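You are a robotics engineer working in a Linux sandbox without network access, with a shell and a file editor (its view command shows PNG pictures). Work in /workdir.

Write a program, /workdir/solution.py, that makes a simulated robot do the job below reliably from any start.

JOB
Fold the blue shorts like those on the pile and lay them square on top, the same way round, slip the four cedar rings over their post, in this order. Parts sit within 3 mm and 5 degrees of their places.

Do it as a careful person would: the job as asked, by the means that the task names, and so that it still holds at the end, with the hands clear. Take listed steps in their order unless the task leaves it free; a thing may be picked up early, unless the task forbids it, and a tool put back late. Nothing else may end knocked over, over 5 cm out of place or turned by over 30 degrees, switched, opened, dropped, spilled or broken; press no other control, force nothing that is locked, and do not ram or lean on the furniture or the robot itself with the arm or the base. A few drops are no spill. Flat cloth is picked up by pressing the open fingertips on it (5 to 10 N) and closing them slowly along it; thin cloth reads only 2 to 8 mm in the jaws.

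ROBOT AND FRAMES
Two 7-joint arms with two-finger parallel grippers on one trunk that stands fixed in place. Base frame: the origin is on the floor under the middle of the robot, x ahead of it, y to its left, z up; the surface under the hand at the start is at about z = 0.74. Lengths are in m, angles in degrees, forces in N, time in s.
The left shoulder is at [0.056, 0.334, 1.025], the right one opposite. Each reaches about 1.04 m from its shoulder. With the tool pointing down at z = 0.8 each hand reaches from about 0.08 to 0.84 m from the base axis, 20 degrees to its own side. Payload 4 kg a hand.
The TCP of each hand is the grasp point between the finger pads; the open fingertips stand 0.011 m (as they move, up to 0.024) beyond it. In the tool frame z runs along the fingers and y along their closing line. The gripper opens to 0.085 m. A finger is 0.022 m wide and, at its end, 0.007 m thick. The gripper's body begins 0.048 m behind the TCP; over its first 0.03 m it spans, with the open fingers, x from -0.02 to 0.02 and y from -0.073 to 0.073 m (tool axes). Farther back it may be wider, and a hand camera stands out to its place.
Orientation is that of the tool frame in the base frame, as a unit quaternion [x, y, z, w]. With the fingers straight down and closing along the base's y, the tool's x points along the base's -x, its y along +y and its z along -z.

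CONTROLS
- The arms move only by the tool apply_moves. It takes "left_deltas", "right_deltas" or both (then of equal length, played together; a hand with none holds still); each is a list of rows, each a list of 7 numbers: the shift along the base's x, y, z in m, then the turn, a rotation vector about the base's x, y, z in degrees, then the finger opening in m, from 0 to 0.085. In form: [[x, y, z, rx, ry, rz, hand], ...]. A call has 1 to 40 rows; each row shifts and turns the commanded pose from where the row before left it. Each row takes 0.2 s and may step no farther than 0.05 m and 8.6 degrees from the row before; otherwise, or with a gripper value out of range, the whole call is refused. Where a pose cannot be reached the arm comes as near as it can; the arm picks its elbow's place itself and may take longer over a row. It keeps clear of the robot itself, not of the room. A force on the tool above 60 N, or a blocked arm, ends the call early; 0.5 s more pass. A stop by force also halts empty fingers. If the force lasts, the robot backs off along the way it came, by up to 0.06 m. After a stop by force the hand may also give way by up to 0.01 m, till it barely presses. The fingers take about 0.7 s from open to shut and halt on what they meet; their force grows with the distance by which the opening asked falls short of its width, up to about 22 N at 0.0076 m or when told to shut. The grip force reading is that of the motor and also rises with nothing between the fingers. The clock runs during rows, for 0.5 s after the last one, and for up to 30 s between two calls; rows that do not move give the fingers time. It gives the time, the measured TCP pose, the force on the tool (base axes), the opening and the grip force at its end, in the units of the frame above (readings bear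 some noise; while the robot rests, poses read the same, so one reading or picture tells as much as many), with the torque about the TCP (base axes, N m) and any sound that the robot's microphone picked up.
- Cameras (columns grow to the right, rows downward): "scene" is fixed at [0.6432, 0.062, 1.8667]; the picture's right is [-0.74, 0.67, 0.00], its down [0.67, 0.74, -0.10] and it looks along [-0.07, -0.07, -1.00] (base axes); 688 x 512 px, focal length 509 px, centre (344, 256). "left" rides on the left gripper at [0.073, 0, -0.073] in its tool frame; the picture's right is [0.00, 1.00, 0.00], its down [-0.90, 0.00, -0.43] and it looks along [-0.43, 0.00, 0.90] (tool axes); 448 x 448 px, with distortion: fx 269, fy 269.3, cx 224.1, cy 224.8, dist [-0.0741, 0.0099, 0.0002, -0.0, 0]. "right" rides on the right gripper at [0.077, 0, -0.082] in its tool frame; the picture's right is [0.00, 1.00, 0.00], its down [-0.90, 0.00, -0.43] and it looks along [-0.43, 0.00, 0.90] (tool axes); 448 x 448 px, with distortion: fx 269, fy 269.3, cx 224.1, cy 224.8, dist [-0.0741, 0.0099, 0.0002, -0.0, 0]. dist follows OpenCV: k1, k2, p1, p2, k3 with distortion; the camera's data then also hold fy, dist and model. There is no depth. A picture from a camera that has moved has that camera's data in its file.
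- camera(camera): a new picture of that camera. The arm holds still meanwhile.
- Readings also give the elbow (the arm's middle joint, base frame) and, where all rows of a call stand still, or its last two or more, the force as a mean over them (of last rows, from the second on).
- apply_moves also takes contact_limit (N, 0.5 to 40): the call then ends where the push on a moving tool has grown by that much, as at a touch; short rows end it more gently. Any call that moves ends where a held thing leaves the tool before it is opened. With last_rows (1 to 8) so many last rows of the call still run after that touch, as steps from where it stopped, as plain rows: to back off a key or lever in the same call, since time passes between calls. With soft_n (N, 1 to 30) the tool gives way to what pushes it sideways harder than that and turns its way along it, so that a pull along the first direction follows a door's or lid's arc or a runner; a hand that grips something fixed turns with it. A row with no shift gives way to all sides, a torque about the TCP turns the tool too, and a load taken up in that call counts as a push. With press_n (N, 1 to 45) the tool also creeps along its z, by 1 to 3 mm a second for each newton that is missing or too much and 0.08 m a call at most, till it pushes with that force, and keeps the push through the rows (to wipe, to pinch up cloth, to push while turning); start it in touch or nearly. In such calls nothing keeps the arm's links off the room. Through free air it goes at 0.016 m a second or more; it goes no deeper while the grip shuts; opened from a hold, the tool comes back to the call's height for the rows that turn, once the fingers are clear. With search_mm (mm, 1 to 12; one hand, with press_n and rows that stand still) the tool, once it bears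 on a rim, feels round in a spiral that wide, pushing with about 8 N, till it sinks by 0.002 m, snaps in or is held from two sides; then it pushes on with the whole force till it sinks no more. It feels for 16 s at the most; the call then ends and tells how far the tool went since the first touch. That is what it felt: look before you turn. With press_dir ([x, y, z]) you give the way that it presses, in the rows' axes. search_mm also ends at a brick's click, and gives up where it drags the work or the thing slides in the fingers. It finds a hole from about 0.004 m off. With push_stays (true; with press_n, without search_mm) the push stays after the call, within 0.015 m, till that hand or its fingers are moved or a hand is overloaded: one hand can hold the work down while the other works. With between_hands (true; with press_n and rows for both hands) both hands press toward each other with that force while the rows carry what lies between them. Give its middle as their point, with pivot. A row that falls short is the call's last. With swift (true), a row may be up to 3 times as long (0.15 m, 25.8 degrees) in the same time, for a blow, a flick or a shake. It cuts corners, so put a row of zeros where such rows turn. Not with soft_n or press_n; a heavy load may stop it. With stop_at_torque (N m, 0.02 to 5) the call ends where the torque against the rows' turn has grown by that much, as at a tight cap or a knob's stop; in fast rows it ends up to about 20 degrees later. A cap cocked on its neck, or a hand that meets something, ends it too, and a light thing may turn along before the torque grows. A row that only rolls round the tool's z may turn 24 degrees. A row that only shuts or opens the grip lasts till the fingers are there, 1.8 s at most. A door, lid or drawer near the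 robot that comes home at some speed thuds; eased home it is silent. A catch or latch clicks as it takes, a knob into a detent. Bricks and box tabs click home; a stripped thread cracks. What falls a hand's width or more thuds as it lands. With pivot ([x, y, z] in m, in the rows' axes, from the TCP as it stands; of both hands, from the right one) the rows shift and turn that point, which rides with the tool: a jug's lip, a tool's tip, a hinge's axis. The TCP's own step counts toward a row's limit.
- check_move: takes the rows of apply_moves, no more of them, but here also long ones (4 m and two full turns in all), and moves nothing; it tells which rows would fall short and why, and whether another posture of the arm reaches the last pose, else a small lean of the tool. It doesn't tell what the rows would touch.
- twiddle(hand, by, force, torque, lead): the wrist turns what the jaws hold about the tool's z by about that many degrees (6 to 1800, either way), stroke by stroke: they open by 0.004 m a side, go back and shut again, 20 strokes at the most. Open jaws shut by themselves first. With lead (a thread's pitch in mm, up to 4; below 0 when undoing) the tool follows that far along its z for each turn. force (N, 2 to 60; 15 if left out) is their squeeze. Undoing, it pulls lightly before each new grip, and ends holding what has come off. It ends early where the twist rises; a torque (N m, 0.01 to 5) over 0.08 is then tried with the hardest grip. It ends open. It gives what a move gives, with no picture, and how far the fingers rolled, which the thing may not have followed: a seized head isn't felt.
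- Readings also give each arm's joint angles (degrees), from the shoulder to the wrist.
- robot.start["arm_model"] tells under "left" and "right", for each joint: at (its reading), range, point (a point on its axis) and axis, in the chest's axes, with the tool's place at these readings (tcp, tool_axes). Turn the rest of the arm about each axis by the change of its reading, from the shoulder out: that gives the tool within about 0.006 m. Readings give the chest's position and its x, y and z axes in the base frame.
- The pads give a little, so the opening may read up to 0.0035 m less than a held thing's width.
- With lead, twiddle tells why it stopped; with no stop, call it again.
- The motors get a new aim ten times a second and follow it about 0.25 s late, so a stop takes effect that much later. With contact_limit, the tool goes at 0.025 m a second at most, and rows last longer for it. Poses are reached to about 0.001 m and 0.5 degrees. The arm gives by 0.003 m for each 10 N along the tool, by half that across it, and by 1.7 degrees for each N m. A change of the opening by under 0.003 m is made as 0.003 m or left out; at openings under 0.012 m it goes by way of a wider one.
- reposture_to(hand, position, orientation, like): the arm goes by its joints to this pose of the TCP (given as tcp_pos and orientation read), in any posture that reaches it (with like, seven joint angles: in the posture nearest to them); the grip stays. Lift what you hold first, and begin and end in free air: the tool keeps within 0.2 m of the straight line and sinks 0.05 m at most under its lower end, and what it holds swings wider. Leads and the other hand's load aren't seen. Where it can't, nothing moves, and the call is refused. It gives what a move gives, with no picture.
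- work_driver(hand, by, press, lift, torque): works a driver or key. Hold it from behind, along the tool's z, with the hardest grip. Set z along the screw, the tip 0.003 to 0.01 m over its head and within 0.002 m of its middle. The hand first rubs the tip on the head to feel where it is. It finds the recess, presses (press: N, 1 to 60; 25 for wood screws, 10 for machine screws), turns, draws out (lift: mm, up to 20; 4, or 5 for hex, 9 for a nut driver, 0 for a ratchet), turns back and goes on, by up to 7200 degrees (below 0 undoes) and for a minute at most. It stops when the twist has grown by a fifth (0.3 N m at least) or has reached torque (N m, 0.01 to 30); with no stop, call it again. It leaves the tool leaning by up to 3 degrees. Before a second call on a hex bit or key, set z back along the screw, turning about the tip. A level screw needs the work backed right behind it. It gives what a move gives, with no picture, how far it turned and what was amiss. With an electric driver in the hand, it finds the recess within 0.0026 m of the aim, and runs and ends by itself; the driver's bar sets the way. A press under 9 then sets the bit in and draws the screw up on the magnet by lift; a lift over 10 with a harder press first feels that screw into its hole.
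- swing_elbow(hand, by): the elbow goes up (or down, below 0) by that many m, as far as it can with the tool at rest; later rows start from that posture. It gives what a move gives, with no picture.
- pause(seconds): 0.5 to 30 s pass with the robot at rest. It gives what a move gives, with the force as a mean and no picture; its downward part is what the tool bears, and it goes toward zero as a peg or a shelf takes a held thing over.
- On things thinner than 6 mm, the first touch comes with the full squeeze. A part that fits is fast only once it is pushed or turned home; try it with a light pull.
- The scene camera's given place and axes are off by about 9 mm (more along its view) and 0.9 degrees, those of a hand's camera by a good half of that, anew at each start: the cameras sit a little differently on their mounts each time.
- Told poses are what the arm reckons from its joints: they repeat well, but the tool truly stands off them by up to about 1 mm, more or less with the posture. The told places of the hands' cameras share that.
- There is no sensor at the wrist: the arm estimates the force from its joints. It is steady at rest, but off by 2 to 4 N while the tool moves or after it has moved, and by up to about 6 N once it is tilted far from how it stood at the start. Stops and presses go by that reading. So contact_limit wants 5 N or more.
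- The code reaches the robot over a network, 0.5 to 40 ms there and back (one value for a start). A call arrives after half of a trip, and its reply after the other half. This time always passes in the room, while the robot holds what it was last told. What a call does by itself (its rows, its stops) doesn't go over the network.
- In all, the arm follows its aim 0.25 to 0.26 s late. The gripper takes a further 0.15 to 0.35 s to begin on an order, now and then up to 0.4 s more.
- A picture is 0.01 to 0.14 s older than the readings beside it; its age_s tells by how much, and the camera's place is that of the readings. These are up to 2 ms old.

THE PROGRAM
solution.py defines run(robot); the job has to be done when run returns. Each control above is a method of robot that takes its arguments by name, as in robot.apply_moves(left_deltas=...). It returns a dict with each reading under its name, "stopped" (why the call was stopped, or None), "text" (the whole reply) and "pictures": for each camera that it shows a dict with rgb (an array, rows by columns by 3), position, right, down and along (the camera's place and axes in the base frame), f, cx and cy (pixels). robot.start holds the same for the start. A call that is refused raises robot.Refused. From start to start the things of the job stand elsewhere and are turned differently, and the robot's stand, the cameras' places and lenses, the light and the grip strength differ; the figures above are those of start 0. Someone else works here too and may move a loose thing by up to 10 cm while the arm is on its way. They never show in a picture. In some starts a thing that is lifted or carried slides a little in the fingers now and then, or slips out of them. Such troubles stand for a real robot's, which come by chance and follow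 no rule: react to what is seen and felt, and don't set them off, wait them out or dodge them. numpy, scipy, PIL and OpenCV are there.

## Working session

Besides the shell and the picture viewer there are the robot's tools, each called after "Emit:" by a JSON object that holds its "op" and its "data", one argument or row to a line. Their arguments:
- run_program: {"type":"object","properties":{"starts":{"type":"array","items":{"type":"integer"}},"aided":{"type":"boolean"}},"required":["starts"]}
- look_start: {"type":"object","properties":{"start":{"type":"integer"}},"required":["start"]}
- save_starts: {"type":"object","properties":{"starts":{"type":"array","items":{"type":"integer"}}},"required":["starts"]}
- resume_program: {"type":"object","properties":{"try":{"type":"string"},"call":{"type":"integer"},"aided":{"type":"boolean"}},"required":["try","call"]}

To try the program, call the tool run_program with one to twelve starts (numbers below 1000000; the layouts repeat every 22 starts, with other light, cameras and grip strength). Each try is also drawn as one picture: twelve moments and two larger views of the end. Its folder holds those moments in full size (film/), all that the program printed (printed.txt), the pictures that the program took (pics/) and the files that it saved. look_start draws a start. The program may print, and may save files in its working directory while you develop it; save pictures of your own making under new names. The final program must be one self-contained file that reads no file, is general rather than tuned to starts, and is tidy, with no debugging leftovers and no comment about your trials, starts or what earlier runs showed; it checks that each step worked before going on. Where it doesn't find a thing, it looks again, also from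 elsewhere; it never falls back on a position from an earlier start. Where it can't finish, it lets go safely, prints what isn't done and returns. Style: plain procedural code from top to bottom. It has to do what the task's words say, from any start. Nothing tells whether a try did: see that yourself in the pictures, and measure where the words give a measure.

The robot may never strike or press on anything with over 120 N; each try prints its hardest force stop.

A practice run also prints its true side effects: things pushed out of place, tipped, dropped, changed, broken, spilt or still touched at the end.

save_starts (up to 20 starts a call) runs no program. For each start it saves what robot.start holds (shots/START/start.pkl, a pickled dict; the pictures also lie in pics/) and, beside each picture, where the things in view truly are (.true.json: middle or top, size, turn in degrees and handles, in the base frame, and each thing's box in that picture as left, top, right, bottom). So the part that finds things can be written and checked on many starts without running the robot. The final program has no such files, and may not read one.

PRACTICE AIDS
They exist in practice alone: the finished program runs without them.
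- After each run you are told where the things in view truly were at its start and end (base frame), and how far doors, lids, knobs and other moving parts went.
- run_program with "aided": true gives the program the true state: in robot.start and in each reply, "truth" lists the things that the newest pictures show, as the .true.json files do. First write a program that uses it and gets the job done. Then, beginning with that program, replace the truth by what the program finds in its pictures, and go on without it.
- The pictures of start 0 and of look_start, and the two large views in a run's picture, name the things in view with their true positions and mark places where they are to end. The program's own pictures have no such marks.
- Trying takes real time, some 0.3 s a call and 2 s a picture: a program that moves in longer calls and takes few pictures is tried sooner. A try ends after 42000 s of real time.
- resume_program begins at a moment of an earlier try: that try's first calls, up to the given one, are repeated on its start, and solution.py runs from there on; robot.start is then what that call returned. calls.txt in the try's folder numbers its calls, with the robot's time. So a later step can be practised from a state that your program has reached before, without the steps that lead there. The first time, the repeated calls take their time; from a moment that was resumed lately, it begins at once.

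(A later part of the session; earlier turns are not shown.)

View /workdir/v/m0.png

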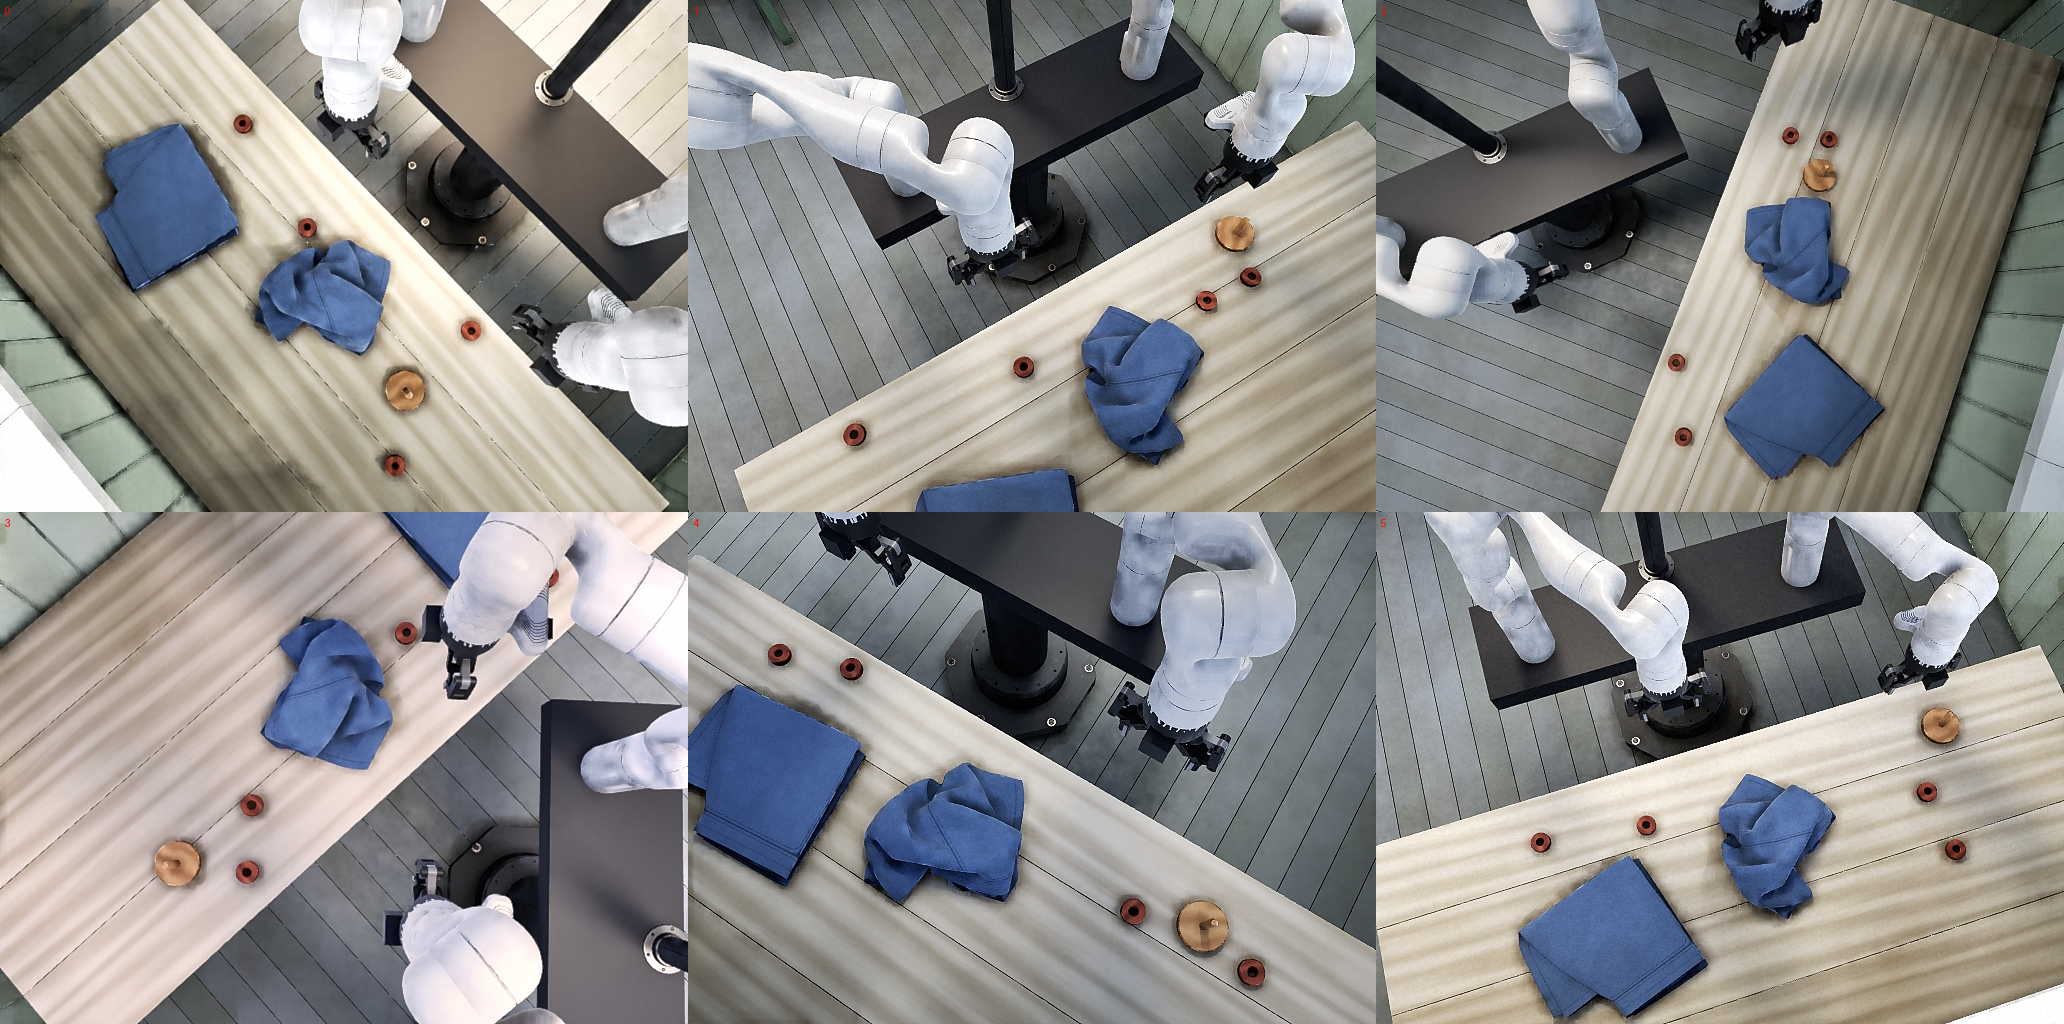

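View /workdir/v/m1.png

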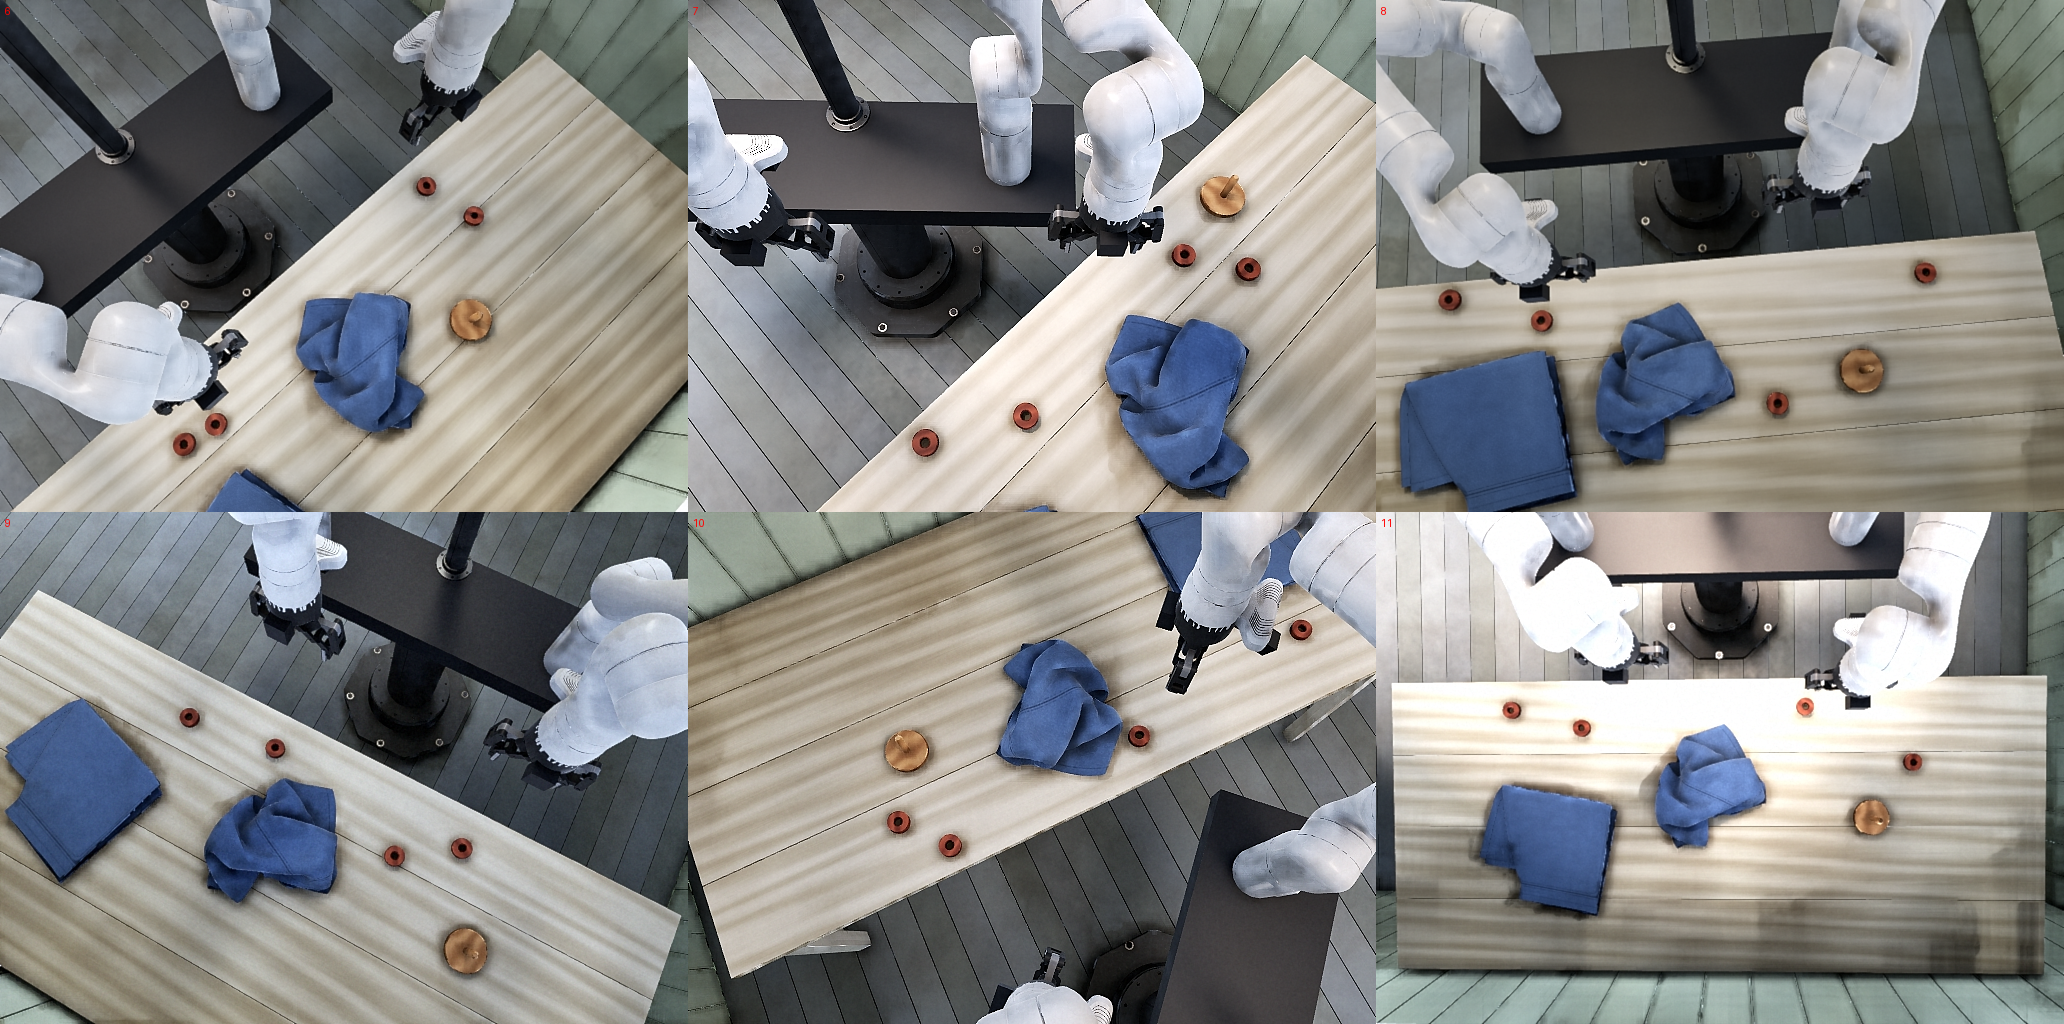

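View /workdir/v/m2.png

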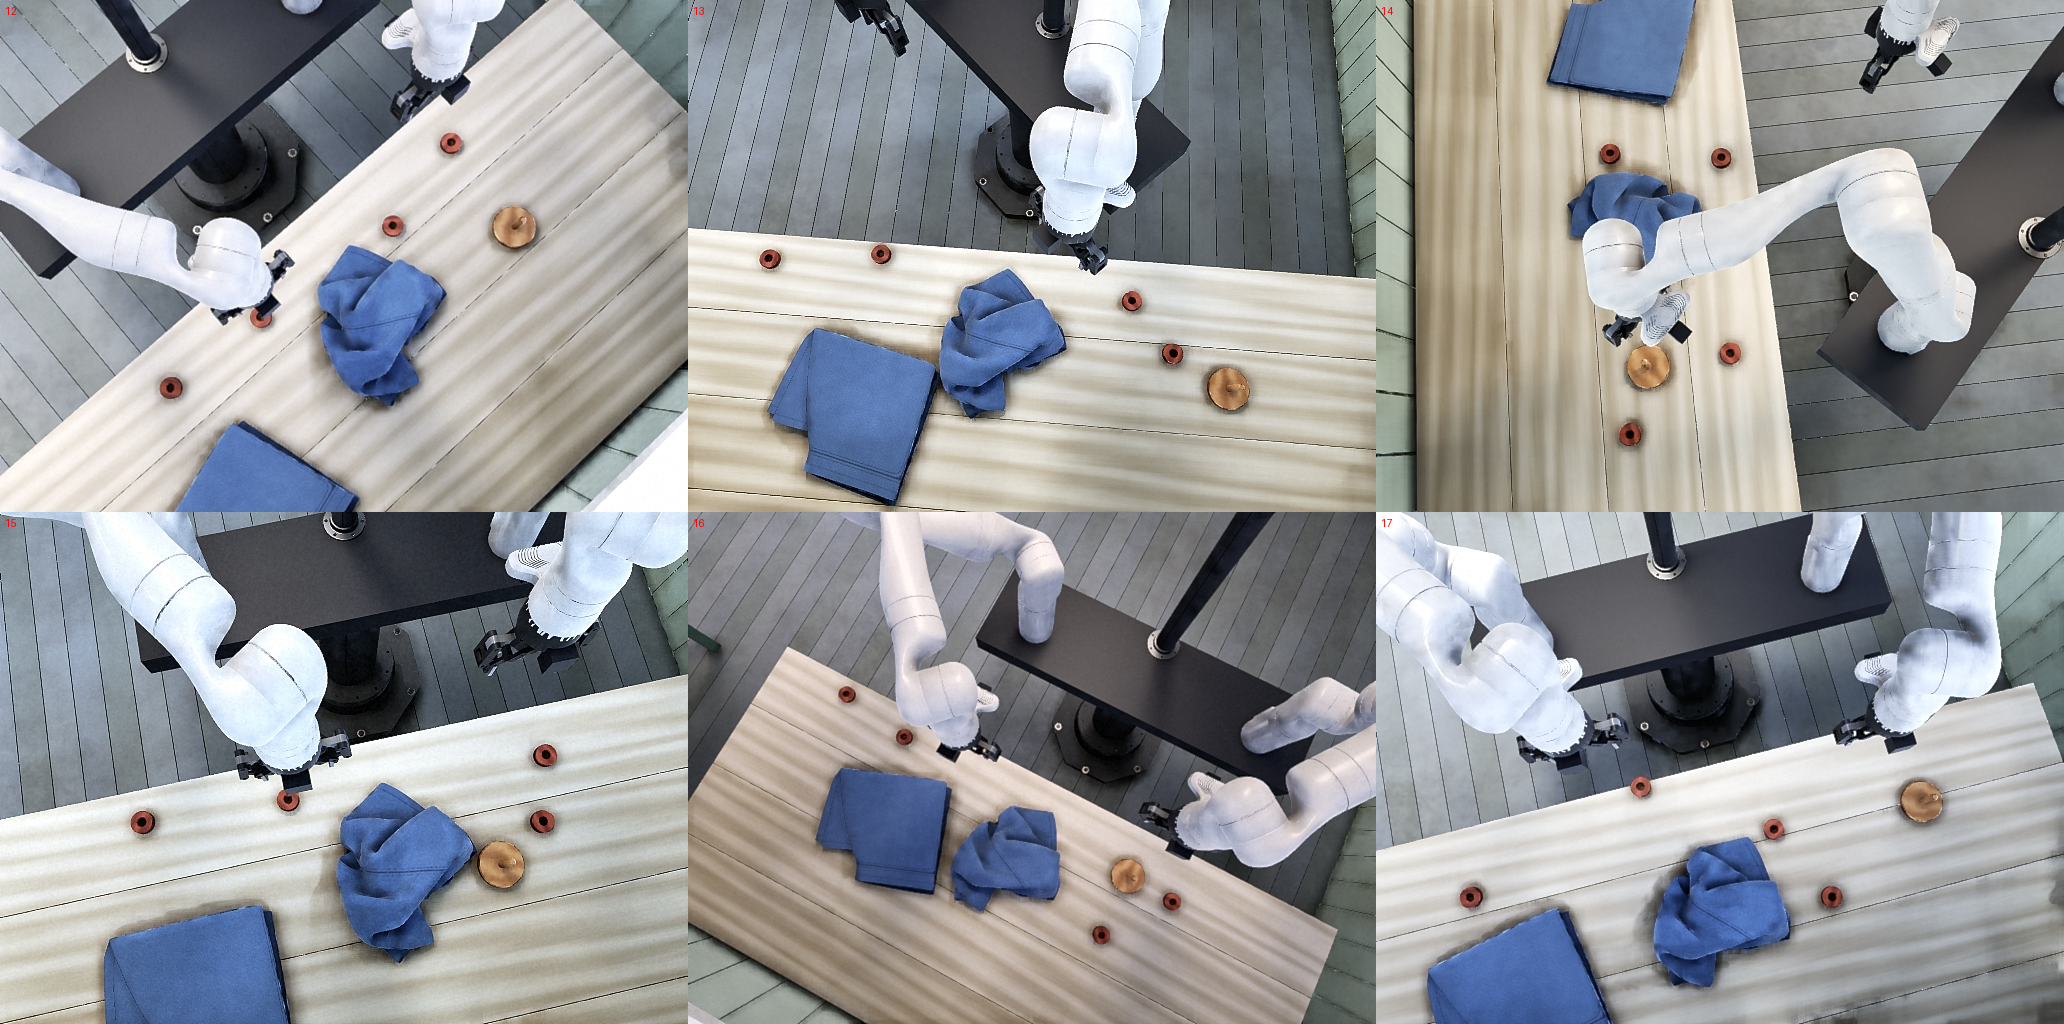

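View /workdir/v/m3.png

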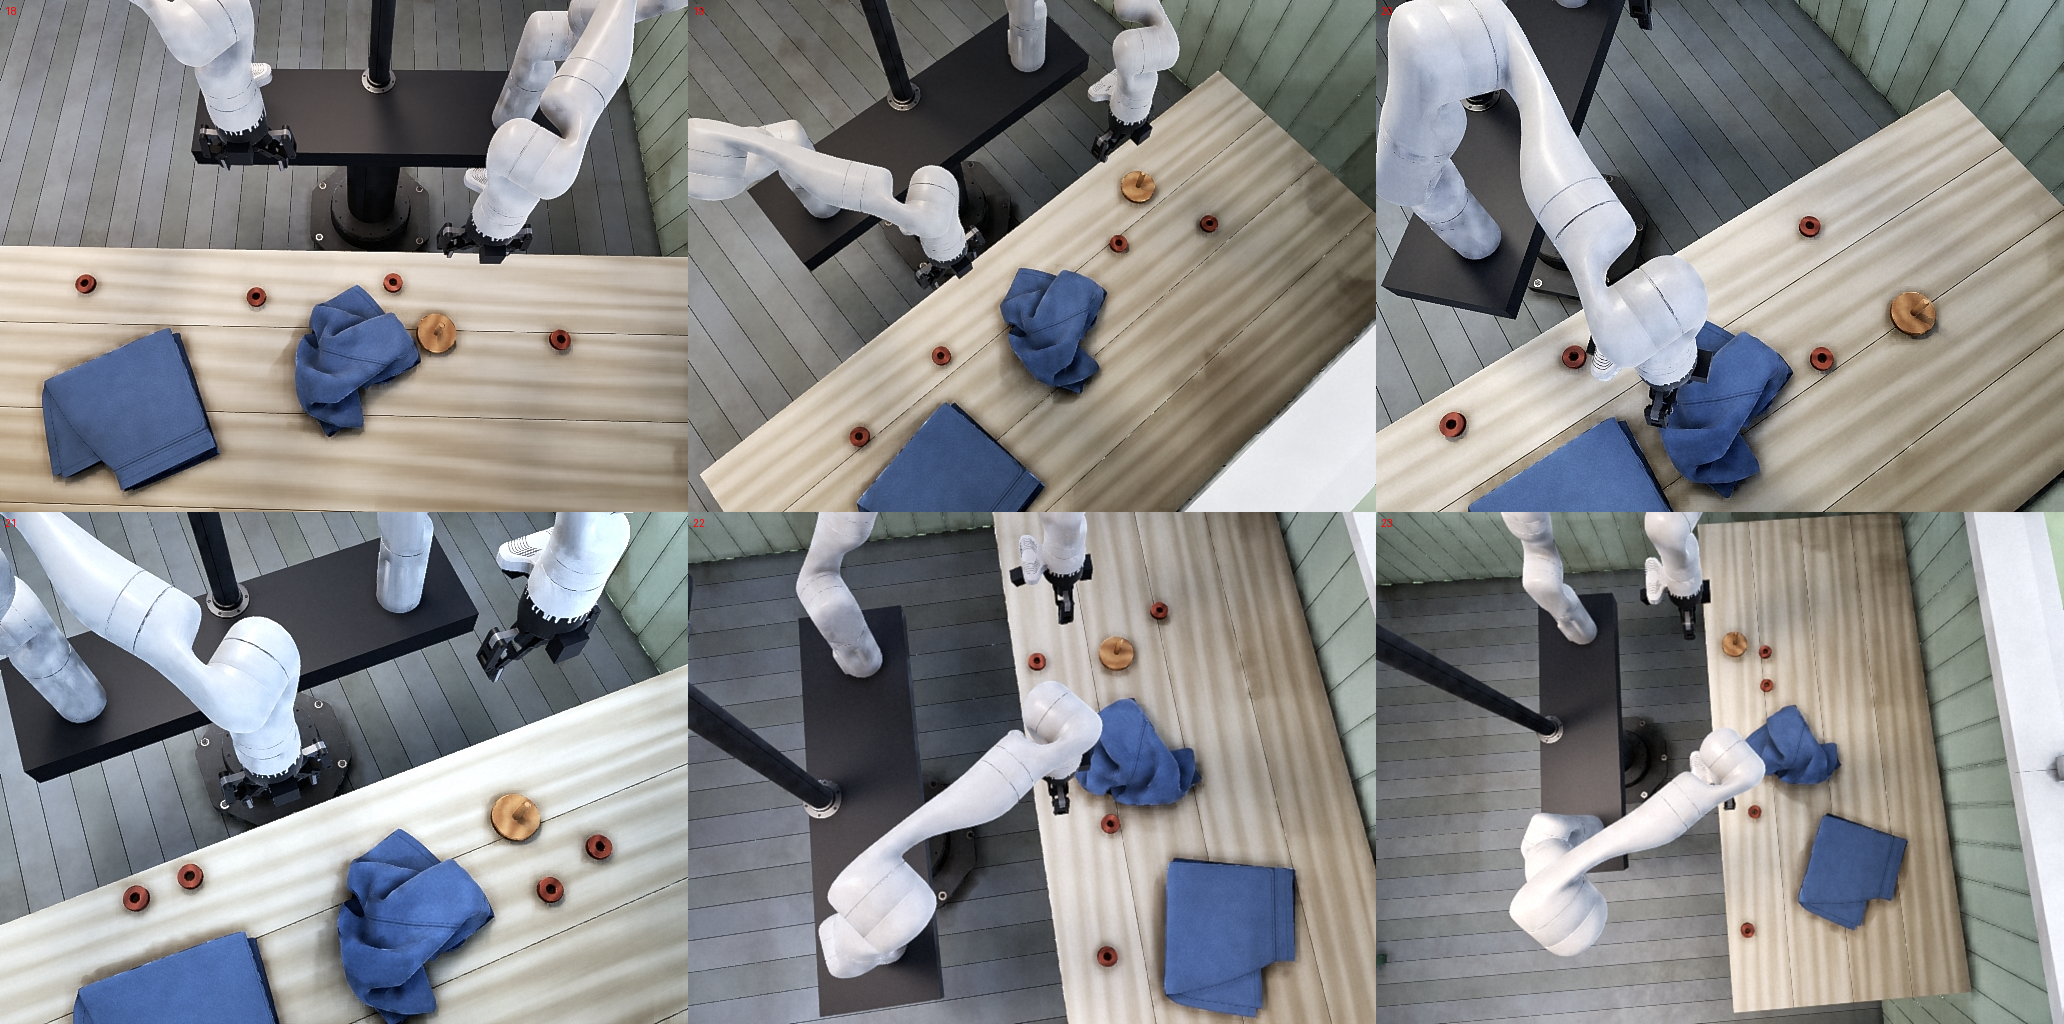

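```bash
cd /workdir; python3 -c "
import json
for s in range(24):
    d=json.load(open(f'shots/{s}/pics/000_scene.true.json'))
    print(s)
    for t in d['things']:
        t=dict(t); t.pop('box')
        if t['name']=='cedar ring': print('  ring',t['centre'],t['size'][0],t['size'][2],end=';')
        else: print('  ',t)
    print()
"
```

```text
0
   {'name': 'blue shorts', 'centre': [0.654, -0.004, 0.766], 'corners': [[0.495, 0.033, 0.751], [0.649, -0.12, 0.772], [0.803, -0.076, 0.745], [0.684, 0.139, 0.75]], 'top_z': 0.82, 'own_corners': [[0.682, 0.072, 0.741], [0.689, -0.104, 0.741], [0.649, 0.007, 0.761], [0.679, 0.017, 0.768]], 'lies_open': 0.21, 'neck': [0.695, 0.068, 0.764]}
   {'name': 'ring post', 'centre': [0.663, 0.256, 0.782], 'size': [0.084, 0.084, 0.085], 'yaw': 16.0, 'tilt': 0, 'foot_top_z': [0.74, 0.825]}
  ring [0.472, 0.262, 0.747] 0.042 0.015;  ring [0.787, 0.353, 0.747] 0.042 0.015;  ring [0.578, -0.149, 0.747] 0.042 0.015;  ring [0.522, -0.428, 0.747] 0.042 0.015;
1
   {'name': 'blue shorts', 'centre': [0.724, -0.12, 0.766], 'corners': [[0.563, -0.091, 0.751], [0.746, -0.239, 0.777], [0.876, -0.185, 0.745], [0.747, 0.024, 0.75]], 'top_z': 0.82, 'own_corners': [[0.748, -0.043, 0.741], [0.764, -0.219, 0.741], [0.718, -0.11, 0.761], [0.748, -0.099, 0.768]], 'lies_open': 0.21, 'neck': [0.761, -0.047, 0.764]}
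   {'name': 'ring post', 'centre': [0.564, 0.245, 0.782], 'size': [0.084, 0.084, 0.085], 'yaw': -19.0, 'tilt': 0, 'foot_top_z': [0.74, 0.825]}
  ring [0.664, 0.211, 0.747] 0.042 0.015;  ring [0.658, 0.096, 0.747] 0.042 0.015;  ring [0.531, -0.667, 0.747] 0.042 0.015;  ring [0.583, -0.313, 0.747] 0.042 0.015;
2
   {'name': 'blue shorts', 'centre': [0.514, 0.619, 0.766], 'corners': [[0.371, 0.54, 0.751], [0.588, 0.528, 0.772], [0.672, 0.664, 0.745], [0.441, 0.745, 0.75]], 'top_z': 0.82, 'own_corners': [[0.484, 0.694, 0.741], [0.607, 0.568, 0.741], [0.503, 0.623, 0.761], [0.519, 0.651, 0.768]], 'lies_open': 0.21, 'neck': [0.497, 0.699, 0.764]}
   {'name': 'ring post', 'centre': [0.364, 0.749, 0.782], 'size': [0.084, 0.084, 0.085], 'yaw': -136.0, 'tilt': 0, 'foot_top_z': [0.74, 0.825]}
  ring [0.288, 0.811, 0.747] 0.042 0.015;  ring [0.238, 0.725, 0.747] 0.042 0.015;  ring [0.647, 0.221, 0.747] 0.042 0.015;  ring [0.818, 0.164, 0.747] 0.042 0.015;
3
   {'name': 'blue shorts', 'centre': [0.6, -0.447, 0.766], 'corners': [[0.515, -0.308, 0.751], [0.497, -0.501, 0.771], [0.652, -0.603, 0.745], [0.723, -0.369, 0.75]], 'top_z': 0.82, 'own_corners': [[0.673, -0.414, 0.741], [0.553, -0.542, 0.741], [0.604, -0.436, 0.761], [0.632, -0.451, 0.768]], 'lies_open': 0.21, 'neck': [0.679, -0.426, 0.764]}
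   {'name': 'ring post', 'centre': [0.862, -0.115, 0.782], 'size': [0.084, 0.084, 0.085], 'yaw': 4.0, 'tilt': 0, 'foot_top_z': [0.74, 0.825]}
  ring [0.729, -0.23, 0.747] 0.042 0.015;  ring [0.73, -0.105, 0.747] 0.042 0.015;  ring [0.451, -0.578, 0.747] 0.042 0.015;  ring [0.176, -0.706, 0.747] 0.042 0.015;
4
   {'name': 'blue shorts', 'centre': [0.639, 0.286, 0.766], 'corners': [[0.484, 0.336, 0.751], [0.624, 0.17, 0.772], [0.781, 0.202, 0.745], [0.681, 0.426, 0.75]], 'top_z': 0.82, 'own_corners': [[0.673, 0.359, 0.741], [0.666, 0.183, 0.741], [0.635, 0.297, 0.761], [0.666, 0.304, 0.768]], 'lies_open': 0.21, 'neck': [0.686, 0.354, 0.764]}
   {'name': 'ring post', 'centre': [0.54, 0.729, 0.782], 'size': [0.084, 0.084, 0.085], 'yaw': 155.0, 'tilt': 0, 'foot_top_z': [0.74, 0.825]}
  ring [0.563, 0.831, 0.747] 0.042 0.015;  ring [0.58, 0.619, 0.747] 0.042 0.015;  ring [0.467, -0.061, 0.747] 0.042 0.015;  ring [0.515, -0.199, 0.747] 0.042 0.015;   {'name': 'folded shorts', 'centre': [0.731, -0.082, 0.764], 'size': [0.317, 0.278, 0.016], 'yaw': -83.0, 'tilt': 0, 'foot_top_z': [0.756, 0.772]}

5
   {'name': 'blue shorts', 'centre': [0.677, 0.055, 0.766], 'corners': [[0.514, 0.044, 0.751], [0.706, -0.058, 0.772], [0.84, 0.03, 0.745], [0.664, 0.2, 0.75]], 'top_z': 0.82, 'own_corners': [[0.681, 0.136, 0.741], [0.74, -0.03, 0.741], [0.669, 0.064, 0.761], [0.695, 0.082, 0.768]], 'lies_open': 0.21, 'neck': [0.695, 0.135, 0.764]}
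   {'name': 'ring post', 'centre': [0.538, 0.497, 0.782], 'size': [0.084, 0.084, 0.085], 'yaw': 131.0, 'tilt': 0, 'foot_top_z': [0.74, 0.825]}
  ring [0.809, 0.419, 0.747] 0.042 0.015;  ring [0.673, 0.409, 0.747] 0.042 0.015;  ring [0.525, -0.426, 0.747] 0.042 0.015;  ring [0.558, -0.198, 0.747] 0.042 0.015;
6
   {'name': 'blue shorts', 'centre': [0.664, 0.093, 0.766], 'corners': [[0.501, 0.082, 0.751], [0.693, -0.02, 0.772], [0.827, 0.068, 0.745], [0.651, 0.239, 0.75]], 'top_z': 0.82, 'own_corners': [[0.668, 0.174, 0.741], [0.727, 0.008, 0.741], [0.656, 0.102, 0.761], [0.682, 0.12, 0.768]], 'lies_open': 0.21, 'neck': [0.682, 0.174, 0.764]}
   {'name': 'ring post', 'centre': [0.758, 0.306, 0.782], 'size': [0.084, 0.084, 0.085], 'yaw': 8.0, 'tilt': 0, 'foot_top_z': [0.74, 0.825]}
  ring [0.488, 0.447, 0.747] 0.042 0.015;  ring [0.607, 0.474, 0.747] 0.042 0.015;  ring [0.563, -0.208, 0.747] 0.042 0.015;  ring [0.55, -0.277, 0.747] 0.042 0.015;   {'name': 'folded shorts', 'centre': [0.821, -0.346, 0.764], 'size': [0.317, 0.278, 0.016], 'yaw': -75.0, 'tilt': 0, 'foot_top_z': [0.756, 0.772]}

7
   {'name': 'blue shorts', 'centre': [0.505, 0.635, 0.766], 'corners': [[0.366, 0.549, 0.751], [0.584, 0.549, 0.772], [0.661, 0.689, 0.745], [0.426, 0.758, 0.75]], 'top_z': 0.82, 'own_corners': [[0.471, 0.709, 0.741], [0.601, 0.589, 0.741], [0.494, 0.64, 0.761], [0.508, 0.668, 0.768]], 'lies_open': 0.21, 'neck': [0.483, 0.715, 0.764]}
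   {'name': 'ring post', 'centre': [0.126, 0.746, 0.782], 'size': [0.084, 0.084, 0.085], 'yaw': -104.0, 'tilt': 0, 'foot_top_z': [0.74, 0.825]}
  ring [0.249, 0.66, 0.747] 0.042 0.015;  ring [0.274, 0.776, 0.747] 0.042 0.015;  ring [0.54, 0.373, 0.747] 0.042 0.015;  ring [0.585, 0.211, 0.747] 0.042 0.015;
8
   {'name': 'blue shorts', 'centre': [0.663, -0.101, 0.766], 'corners': [[0.506, -0.057, 0.751], [0.652, -0.217, 0.772], [0.808, -0.179, 0.745], [0.7, 0.04, 0.75]], 'top_z': 0.82, 'own_corners': [[0.694, -0.026, 0.741], [0.693, -0.202, 0.741], [0.659, -0.09, 0.761], [0.689, -0.082, 0.768]], 'lies_open': 0.21, 'neck': [0.707, -0.031, 0.764]}
   {'name': 'ring post', 'centre': [0.673, 0.292, 0.782], 'size': [0.084, 0.084, 0.085], 'yaw': 134.0, 'tilt': 0, 'foot_top_z': [0.74, 0.825]}
  ring [0.49, 0.452, 0.747] 0.042 0.015;  ring [0.72, 0.121, 0.747] 0.042 0.015;  ring [0.518, -0.332, 0.747] 0.042 0.015;  ring [0.459, -0.517, 0.747] 0.042 0.015;   {'name': 'folded shorts', 'centre': [0.734, -0.452, 0.764], 'size': [0.317, 0.278, 0.016], 'yaw': -80.0, 'tilt': 0, 'foot_top_z': [0.756, 0.772]}
   {'name': 'folded shorts', 'centre': [0.728, -0.448, 0.748], 'size': [0.317, 0.278, 0.016], 'yaw': -83.0, 'tilt': 0, 'foot_top_z': [0.737, 0.758]}

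9
   {'name': 'blue shorts', 'centre': [0.729, -0.045, 0.766], 'corners': [[0.572, 0.002, 0.751], [0.689, -0.154, 0.771], [0.872, -0.126, 0.745], [0.768, 0.095, 0.75]], 'top_z': 0.82, 'own_corners': [[0.761, 0.029, 0.741], [0.757, -0.147, 0.741], [0.725, -0.034, 0.761], [0.755, -0.026, 0.768]], 'lies_open': 0.21, 'neck': [0.774, 0.024, 0.764]}
   {'name': 'ring post', 'centre': [0.737, 0.387, 0.782], 'size': [0.084, 0.084, 0.085], 'yaw': -162.0, 'tilt': 0, 'foot_top_z': [0.74, 0.825]}
  ring [0.557, 0.298, 0.747] 0.042 0.015;  ring [0.636, 0.181, 0.747] 0.042 0.015;  ring [0.577, -0.354, 0.747] 0.042 0.015;  ring [0.55, -0.151, 0.747] 0.042 0.015;
10
   {'name': 'blue shorts', 'centre': [0.517, -0.508, 0.766], 'corners': [[0.382, -0.416, 0.751], [0.488, -0.626, 0.777], [0.629, -0.629, 0.745], [0.597, -0.387, 0.75]], 'top_z': 0.82, 'own_corners': [[0.57, -0.448, 0.741], [0.513, -0.614, 0.741], [0.516, -0.496, 0.761], [0.548, -0.498, 0.768]], 'lies_open': 0.21, 'neck': [0.581, -0.457, 0.764]}
   {'name': 'ring post', 'centre': [0.764, -0.334, 0.782], 'size': [0.084, 0.084, 0.085], 'yaw': 92.0, 'tilt': 0, 'foot_top_z': [0.74, 0.825]}
  ring [0.615, -0.188, 0.747] 0.042 0.015;  ring [0.724, -0.197, 0.747] 0.042 0.015;  ring [0.342, -0.513, 0.747] 0.042 0.015;  ring [0.092, -0.848, 0.747] 0.042 0.015;
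11
   {'name': 'blue shorts', 'centre': [0.687, -0.011, 0.766], 'corners': [[0.529, 0.03, 0.751], [0.678, -0.127, 0.772], [0.833, -0.087, 0.745], [0.721, 0.131, 0.75]], 'top_z': 0.82, 'own_corners': [[0.717, 0.064, 0.741], [0.719, -0.112, 0.741], [0.683, 0.0, 0.761], [0.713, 0.009, 0.768]], 'lies_open': 0.21, 'neck': [0.73, 0.059, 0.764]}
   {'name': 'ring post', 'centre': [0.757, 0.383, 0.782], 'size': [0.084, 0.084, 0.085], 'yaw': -147.0, 'tilt': 0, 'foot_top_z': [0.74, 0.825]}
  ring [0.489, 0.225, 0.747] 0.042 0.015;  ring [0.625, 0.481, 0.747] 0.042 0.015;  ring [0.537, -0.319, 0.747] 0.042 0.015;  ring [0.492, -0.492, 0.747] 0.042 0.015;
12
   {'name': 'blue shorts', 'centre': [0.685, -0.014, 0.766], 'corners': [[0.532, 0.043, 0.751], [0.665, -0.129, 0.772], [0.823, -0.104, 0.745], [0.733, 0.123, 0.75]], 'top_z': 0.82, 'own_corners': [[0.722, 0.058, 0.741], [0.707, -0.118, 0.741], [0.682, -0.003, 0.761], [0.713, 0.003, 0.768]], 'lies_open': 0.21, 'neck': [0.735, 0.051, 0.764]}
   {'name': 'ring post', 'centre': [0.725, 0.314, 0.782], 'size': [0.084, 0.084, 0.085], 'yaw': 163.0, 'tilt': 0, 'foot_top_z': [0.74, 0.825]}
  ring [0.562, 0.135, 0.747] 0.042 0.015;  ring [0.513, 0.339, 0.747] 0.042 0.015;  ring [0.524, -0.181, 0.747] 0.042 0.015;  ring [0.512, -0.401, 0.747] 0.042 0.015;
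13
   {'name': 'blue shorts', 'centre': [0.564, 0.532, 0.766], 'corners': [[0.445, 0.421, 0.751], [0.658, 0.463, 0.772], [0.706, 0.615, 0.745], [0.462, 0.637, 0.75]], 'top_z': 0.82, 'own_corners': [[0.516, 0.597, 0.741], [0.667, 0.506, 0.741], [0.552, 0.534, 0.761], [0.561, 0.564, 0.768]], 'lies_open': 0.21, 'neck': [0.527, 0.606, 0.764]}
   {'name': 'ring post', 'centre': [0.263, 0.916, 0.782], 'size': [0.084, 0.084, 0.085], 'yaw': -98.0, 'tilt': 0, 'foot_top_z': [0.74, 0.825]}
  ring [0.299, 0.79, 0.747] 0.042 0.015;  ring [0.287, 0.652, 0.747] 0.042 0.015;  ring [0.638, 0.212, 0.747] 0.042 0.015;  ring [0.832, 0.059, 0.747] 0.042 0.015;
14
   {'name': 'blue shorts', 'centre': [0.595, 0.501, 0.766], 'corners': [[0.453, 0.42, 0.751], [0.67, 0.411, 0.772], [0.753, 0.548, 0.745], [0.521, 0.626, 0.75]], 'top_z': 0.82, 'own_corners': [[0.565, 0.575, 0.741], [0.689, 0.45, 0.741], [0.584, 0.505, 0.761], [0.6, 0.533, 0.768]], 'lies_open': 0.21, 'neck': [0.577, 0.581, 0.764]}
   {'name': 'ring post', 'centre': [0.405, 0.7, 0.782], 'size': [0.084, 0.084, 0.085], 'yaw': -164.0, 'tilt': 0, 'foot_top_z': [0.74, 0.825]}
  ring [0.295, 0.58, 0.747] 0.042 0.015;  ring [0.349, 0.821, 0.747] 0.042 0.015;  ring [0.756, 0.406, 0.747] 0.042 0.015;  ring [0.565, 0.268, 0.747] 0.042 0.015;
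15
   {'name': 'blue shorts', 'centre': [0.669, -0.053, 0.766], 'corners': [[0.506, -0.051, 0.751], [0.688, -0.169, 0.772], [0.829, -0.093, 0.745], [0.669, 0.092, 0.75]], 'top_z': 0.82, 'own_corners': [[0.681, 0.027, 0.741], [0.725, -0.144, 0.741], [0.662, -0.044, 0.761], [0.69, -0.028, 0.768]], 'lies_open': 0.21, 'neck': [0.694, 0.025, 0.764]}
   {'name': 'ring post', 'centre': [0.701, 0.129, 0.782], 'size': [0.084, 0.084, 0.085], 'yaw': 98.0, 'tilt': 0, 'foot_top_z': [0.74, 0.825]}
  ring [0.521, 0.267, 0.747] 0.042 0.015;  ring [0.642, 0.225, 0.747] 0.042 0.015;  ring [0.485, -0.502, 0.747] 0.042 0.015;  ring [0.501, -0.229, 0.747] 0.042 0.015;
16
   {'name': 'blue shorts', 'centre': [0.647, -0.102, 0.766], 'corners': [[0.489, -0.061, 0.751], [0.639, -0.218, 0.772], [0.793, -0.178, 0.745], [0.681, 0.04, 0.75]], 'top_z': 0.82, 'own_corners': [[0.677, -0.027, 0.741], [0.679, -0.203, 0.741], [0.643, -0.091, 0.761], [0.673, -0.082, 0.768]], 'lies_open': 0.21, 'neck': [0.69, -0.031, 0.764]}
   {'name': 'ring post', 'centre': [0.543, 0.178, 0.782], 'size': [0.084, 0.084, 0.085], 'yaw': -157.0, 'tilt': 0, 'foot_top_z': [0.74, 0.825]}
  ring [0.7, 0.181, 0.747] 0.042 0.015;  ring [0.549, 0.302, 0.747] 0.042 0.015;  ring [0.463, -0.684, 0.747] 0.042 0.015;  ring [0.493, -0.492, 0.747] 0.042 0.015;   {'name': 'folded shorts', 'centre': [0.723, -0.429, 0.764], 'size': [0.317, 0.278, 0.016], 'yaw': -69.0, 'tilt': 0, 'foot_top_z': [0.756, 0.772]}
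   {'name': 'folded shorts', 'centre': [0.71, -0.419, 0.748], 'size': [0.317, 0.278, 0.016], 'yaw': -72.0, 'tilt': 0, 'foot_top_z': [0.737, 0.758]}

17
   {'name': 'blue shorts', 'centre': [0.719, -0.075, 0.766], 'corners': [[0.586, 0.018, 0.751], [0.671, -0.181, 0.772], [0.83, -0.197, 0.745], [0.8, 0.046, 0.75]], 'top_z': 0.82, 'own_corners': [[0.773, -0.015, 0.741], [0.714, -0.181, 0.741], [0.719, -0.063, 0.761], [0.75, -0.065, 0.768]], 'lies_open': 0.21, 'neck': [0.784, -0.024, 0.764]}
   {'name': 'ring post', 'centre': [0.605, 0.383, 0.782], 'size': [0.084, 0.084, 0.085], 'yaw': 100.0, 'tilt': 0, 'foot_top_z': [0.74, 0.825]}
  ring [0.584, 0.074, 0.747] 0.042 0.015;  ring [0.743, 0.15, 0.747] 0.042 0.015;  ring [0.43, -0.171, 0.747] 0.042 0.015;  ring [0.563, -0.554, 0.747] 0.042 0.015;
18
   {'name': 'blue shorts', 'centre': [0.666, -0.056, 0.766], 'corners': [[0.503, -0.048, 0.751], [0.682, -0.171, 0.772], [0.825, -0.099, 0.745], [0.67, 0.09, 0.75]], 'top_z': 0.82, 'own_corners': [[0.679, 0.024, 0.741], [0.719, -0.148, 0.741], [0.659, -0.046, 0.761], [0.687, -0.031, 0.768]], 'lies_open': 0.21, 'neck': [0.693, 0.022, 0.764]}
   {'name': 'ring post', 'centre': [0.608, 0.124, 0.782], 'size': [0.084, 0.084, 0.085], 'yaw': -168.0, 'tilt': 0, 'foot_top_z': [0.74, 0.825]}
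  ring [0.617, 0.386, 0.747] 0.042 0.015;  ring [0.497, 0.032, 0.747] 0.042 0.015;  ring [0.535, -0.269, 0.747] 0.042 0.015;  ring [0.512, -0.655, 0.747] 0.042 0.015;
19
   {'name': 'blue shorts', 'centre': [0.67, -0.098, 0.766], 'corners': [[0.509, -0.075, 0.751], [0.675, -0.215, 0.772], [0.824, -0.157, 0.745], [0.688, 0.047, 0.75]], 'top_z': 0.82, 'own_corners': [[0.691, -0.02, 0.741], [0.714, -0.195, 0.741], [0.664, -0.088, 0.761], [0.693, -0.076, 0.768]], 'lies_open': 0.21, 'neck': [0.705, -0.023, 0.764]}
   {'name': 'ring post', 'centre': [0.535, 0.29, 0.782], 'size': [0.084, 0.084, 0.085], 'yaw': 96.0, 'tilt': 0, 'foot_top_z': [0.74, 0.825]}
  ring [0.615, 0.15, 0.747] 0.042 0.015;  ring [0.72, 0.357, 0.747] 0.042 0.015;  ring [0.555, -0.345, 0.747] 0.042 0.015;  ring [0.581, -0.59, 0.747] 0.042 0.015;
20
   {'name': 'blue shorts', 'centre': [0.595, -0.546, 0.766], 'corners': [[0.514, -0.405, 0.751], [0.506, -0.622, 0.772], [0.644, -0.703, 0.745], [0.72, -0.471, 0.75]], 'top_z': 0.82, 'own_corners': [[0.67, -0.514, 0.741], [0.546, -0.64, 0.741], [0.6, -0.535, 0.761], [0.627, -0.55, 0.768]], 'lies_open': 0.21, 'neck': [0.675, -0.527, 0.764]}
   {'name': 'ring post', 'centre': [0.927, -0.315, 0.782], 'size': [0.084, 0.084, 0.085], 'yaw': -23.0, 'tilt': 0, 'foot_top_z': [0.74, 0.825]}
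  ring [0.708, -0.173, 0.747] 0.042 0.015;  ring [0.768, -0.435, 0.747] 0.042 0.015;  ring [0.32, -0.523, 0.747] 0.042 0.015;  ring [0.145, -0.681, 0.747] 0.042 0.015;   {'name': 'folded shorts', 'centre': [0.405, -0.814, 0.764], 'size': [0.317, 0.278, 0.016], 'yaw': -135.0, 'tilt': 0, 'foot_top_z': [0.756, 0.772]}
   {'name': 'folded shorts', 'centre': [0.399, -0.808, 0.748], 'size': [0.317, 0.278, 0.016], 'yaw': -138.0, 'tilt': 0, 'foot_top_z': [0.737, 0.758]}

21
   {'name': 'blue shorts', 'centre': [0.672, 0.078, 0.766], 'corners': [[0.517, 0.129, 0.751], [0.657, -0.038, 0.772], [0.814, -0.007, 0.745], [0.715, 0.217, 0.75]], 'top_z': 0.82, 'own_corners': [[0.707, 0.151, 0.741], [0.698, -0.025, 0.741], [0.669, 0.089, 0.761], [0.699, 0.096, 0.768]], 'lies_open': 0.21, 'neck': [0.719, 0.145, 0.764]}
   {'name': 'ring post', 'centre': [0.575, 0.329, 0.782], 'size': [0.084, 0.084, 0.085], 'yaw': -21.0, 'tilt': 0, 'foot_top_z': [0.74, 0.825]}
  ring [0.711, 0.325, 0.747] 0.042 0.015;  ring [0.677, 0.439, 0.747] 0.042 0.015;  ring [0.462, -0.235, 0.747] 0.042 0.015;  ring [0.464, -0.33, 0.747] 0.042 0.015;   {'name': 'folded shorts', 'centre': [0.713, -0.333, 0.764], 'size': [0.317, 0.278, 0.016], 'yaw': -92.0, 'tilt': 0, 'foot_top_z': [0.756, 0.772]}
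   {'name': 'folded shorts', 'centre': [0.704, -0.332, 0.748], 'size': [0.317, 0.278, 0.016], 'yaw': -94.0, 'tilt': 0, 'foot_top_z': [0.737, 0.758]}

22
   {'name': 'blue shorts', 'centre': [0.654, -0.004, 0.766], 'corners': [[0.495, 0.033, 0.751], [0.649, -0.12, 0.772], [0.803, -0.076, 0.745], [0.684, 0.139, 0.75]], 'top_z': 0.82, 'own_corners': [[0.682, 0.072, 0.741], [0.689, -0.104, 0.741], [0.649, 0.007, 0.761], [0.679, 0.017, 0.768]], 'lies_open': 0.21, 'neck': [0.695, 0.068, 0.764]}
   {'name': 'ring post', 'centre': [0.663, 0.256, 0.782], 'size': [0.084, 0.084, 0.085], 'yaw': 16.0, 'tilt': 0, 'foot_top_z': [0.74, 0.825]}
  ring [0.472, 0.262, 0.747] 0.042 0.015;  ring [0.787, 0.353, 0.747] 0.042 0.015;  ring [0.578, -0.149, 0.747] 0.042 0.015;  ring [0.522, -0.428, 0.747] 0.042 0.015;
23
   {'name': 'blue shorts', 'centre': [0.724, -0.12, 0.766], 'corners': [[0.563, -0.091, 0.751], [0.746, -0.239, 0.777], [0.876, -0.185, 0.745], [0.747, 0.024, 0.75]], 'top_z': 0.82, 'own_corners': [[0.748, -0.043, 0.741], [0.764, -0.219, 0.741], [0.718, -0.11, 0.761], [0.748, -0.099, 0.768]], 'lies_open': 0.21, 'neck': [0.761, -0.047, 0.764]}
   {'name': 'ring post', 'centre': [0.564, 0.245, 0.782], 'size': [0.084, 0.084, 0.085], 'yaw': -19.0, 'tilt': 0, 'foot_top_z': [0.74, 0.825]}
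  ring [0.664, 0.211, 0.747] 0.042 0.015;  ring [0.658, 0.096, 0.747] 0.042 0.015;  ring [0.531, -0.667, 0.747] 0.042 0.015;  ring [0.583, -0.313, 0.747] 0.042 0.015;
```

```bash
cd /workdir; cat > util.py <<'E'
import numpy as np, cv2, pickle, json
from PIL import Image
def load(s): return pickle.load(open(f'/workdir/shots/{s}/start.pkl','rb'))
def loadpic(path):
    p=json.load(open(path.replace('.png','.json')))
    p={k:(np.array(v) if isinstance(v,list) else v) for k,v in p.items()}
    p['rgb']=np.array(Image.open(path).convert('RGB'))
    return p
def project(p,P):
    d=np.asarray(P,float)-p['position']
    z=d@p['along']; x=d@p['right']/z; y=d@p['down']/z
    if 'dist' in p:
        k1,k2,p1,p2,k3=p['dist']; r=x*x+y*y; g=1+k1*r+k2*r*r+k3*r**3
        x,y=x*g+2*p1*x*y+p2*(r+2*x*x), y*g+p1*(r+2*y*y)+2*p2*x*y
    return np.stack([p['cx']+p['f']*x,p['cy']+p.get('fy',p['f'])*y],-1)
def ortho(p,c,half,res,z,yaw=0):
    # up = +x (turned by yaw), left = +y
    n=int(2*half/res); a=half-(np.arange(n)+.5)*res
    X,Y=np.meshgrid(a,a,indexing='ij')
    cs,sn=np.cos(np.radians(yaw)),np.sin(np.radians(yaw))
    P=np.stack([c[0]+cs*X-sn*Y,c[1]+sn*X+cs*Y,np.full_like(X,z)],-1)
    uv=project(p,P).astype(np.float32)-0.5
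    return cv2.remap(p['rgb'],uv[...,0],uv[...,1],cv2.INTER_CUBIC)
E
python3 -c "
from util import *
a=ortho(load(4)['pictures']['scene'],[.731,-.082],.22,.0006,.772,7)
b=ortho(load(5)['pictures']['scene'],[.75,-.35],.22,.0006,.772,7)
c=ortho(load(4)['pictures']['scene'],[.639,.286],.22,.0006,.76,0)
d=ortho(load(7)['pictures']['scene'],[.505,.635],.22,.0006,.76,50)
im=np.vstack([np.hstack([a,b]),np.hstack([c,d])])
im=(255*(im/255.)**.8).astype(np.uint8)
Image.fromarray(im).save('v/a.png')
"
```

```text
(no output)
```

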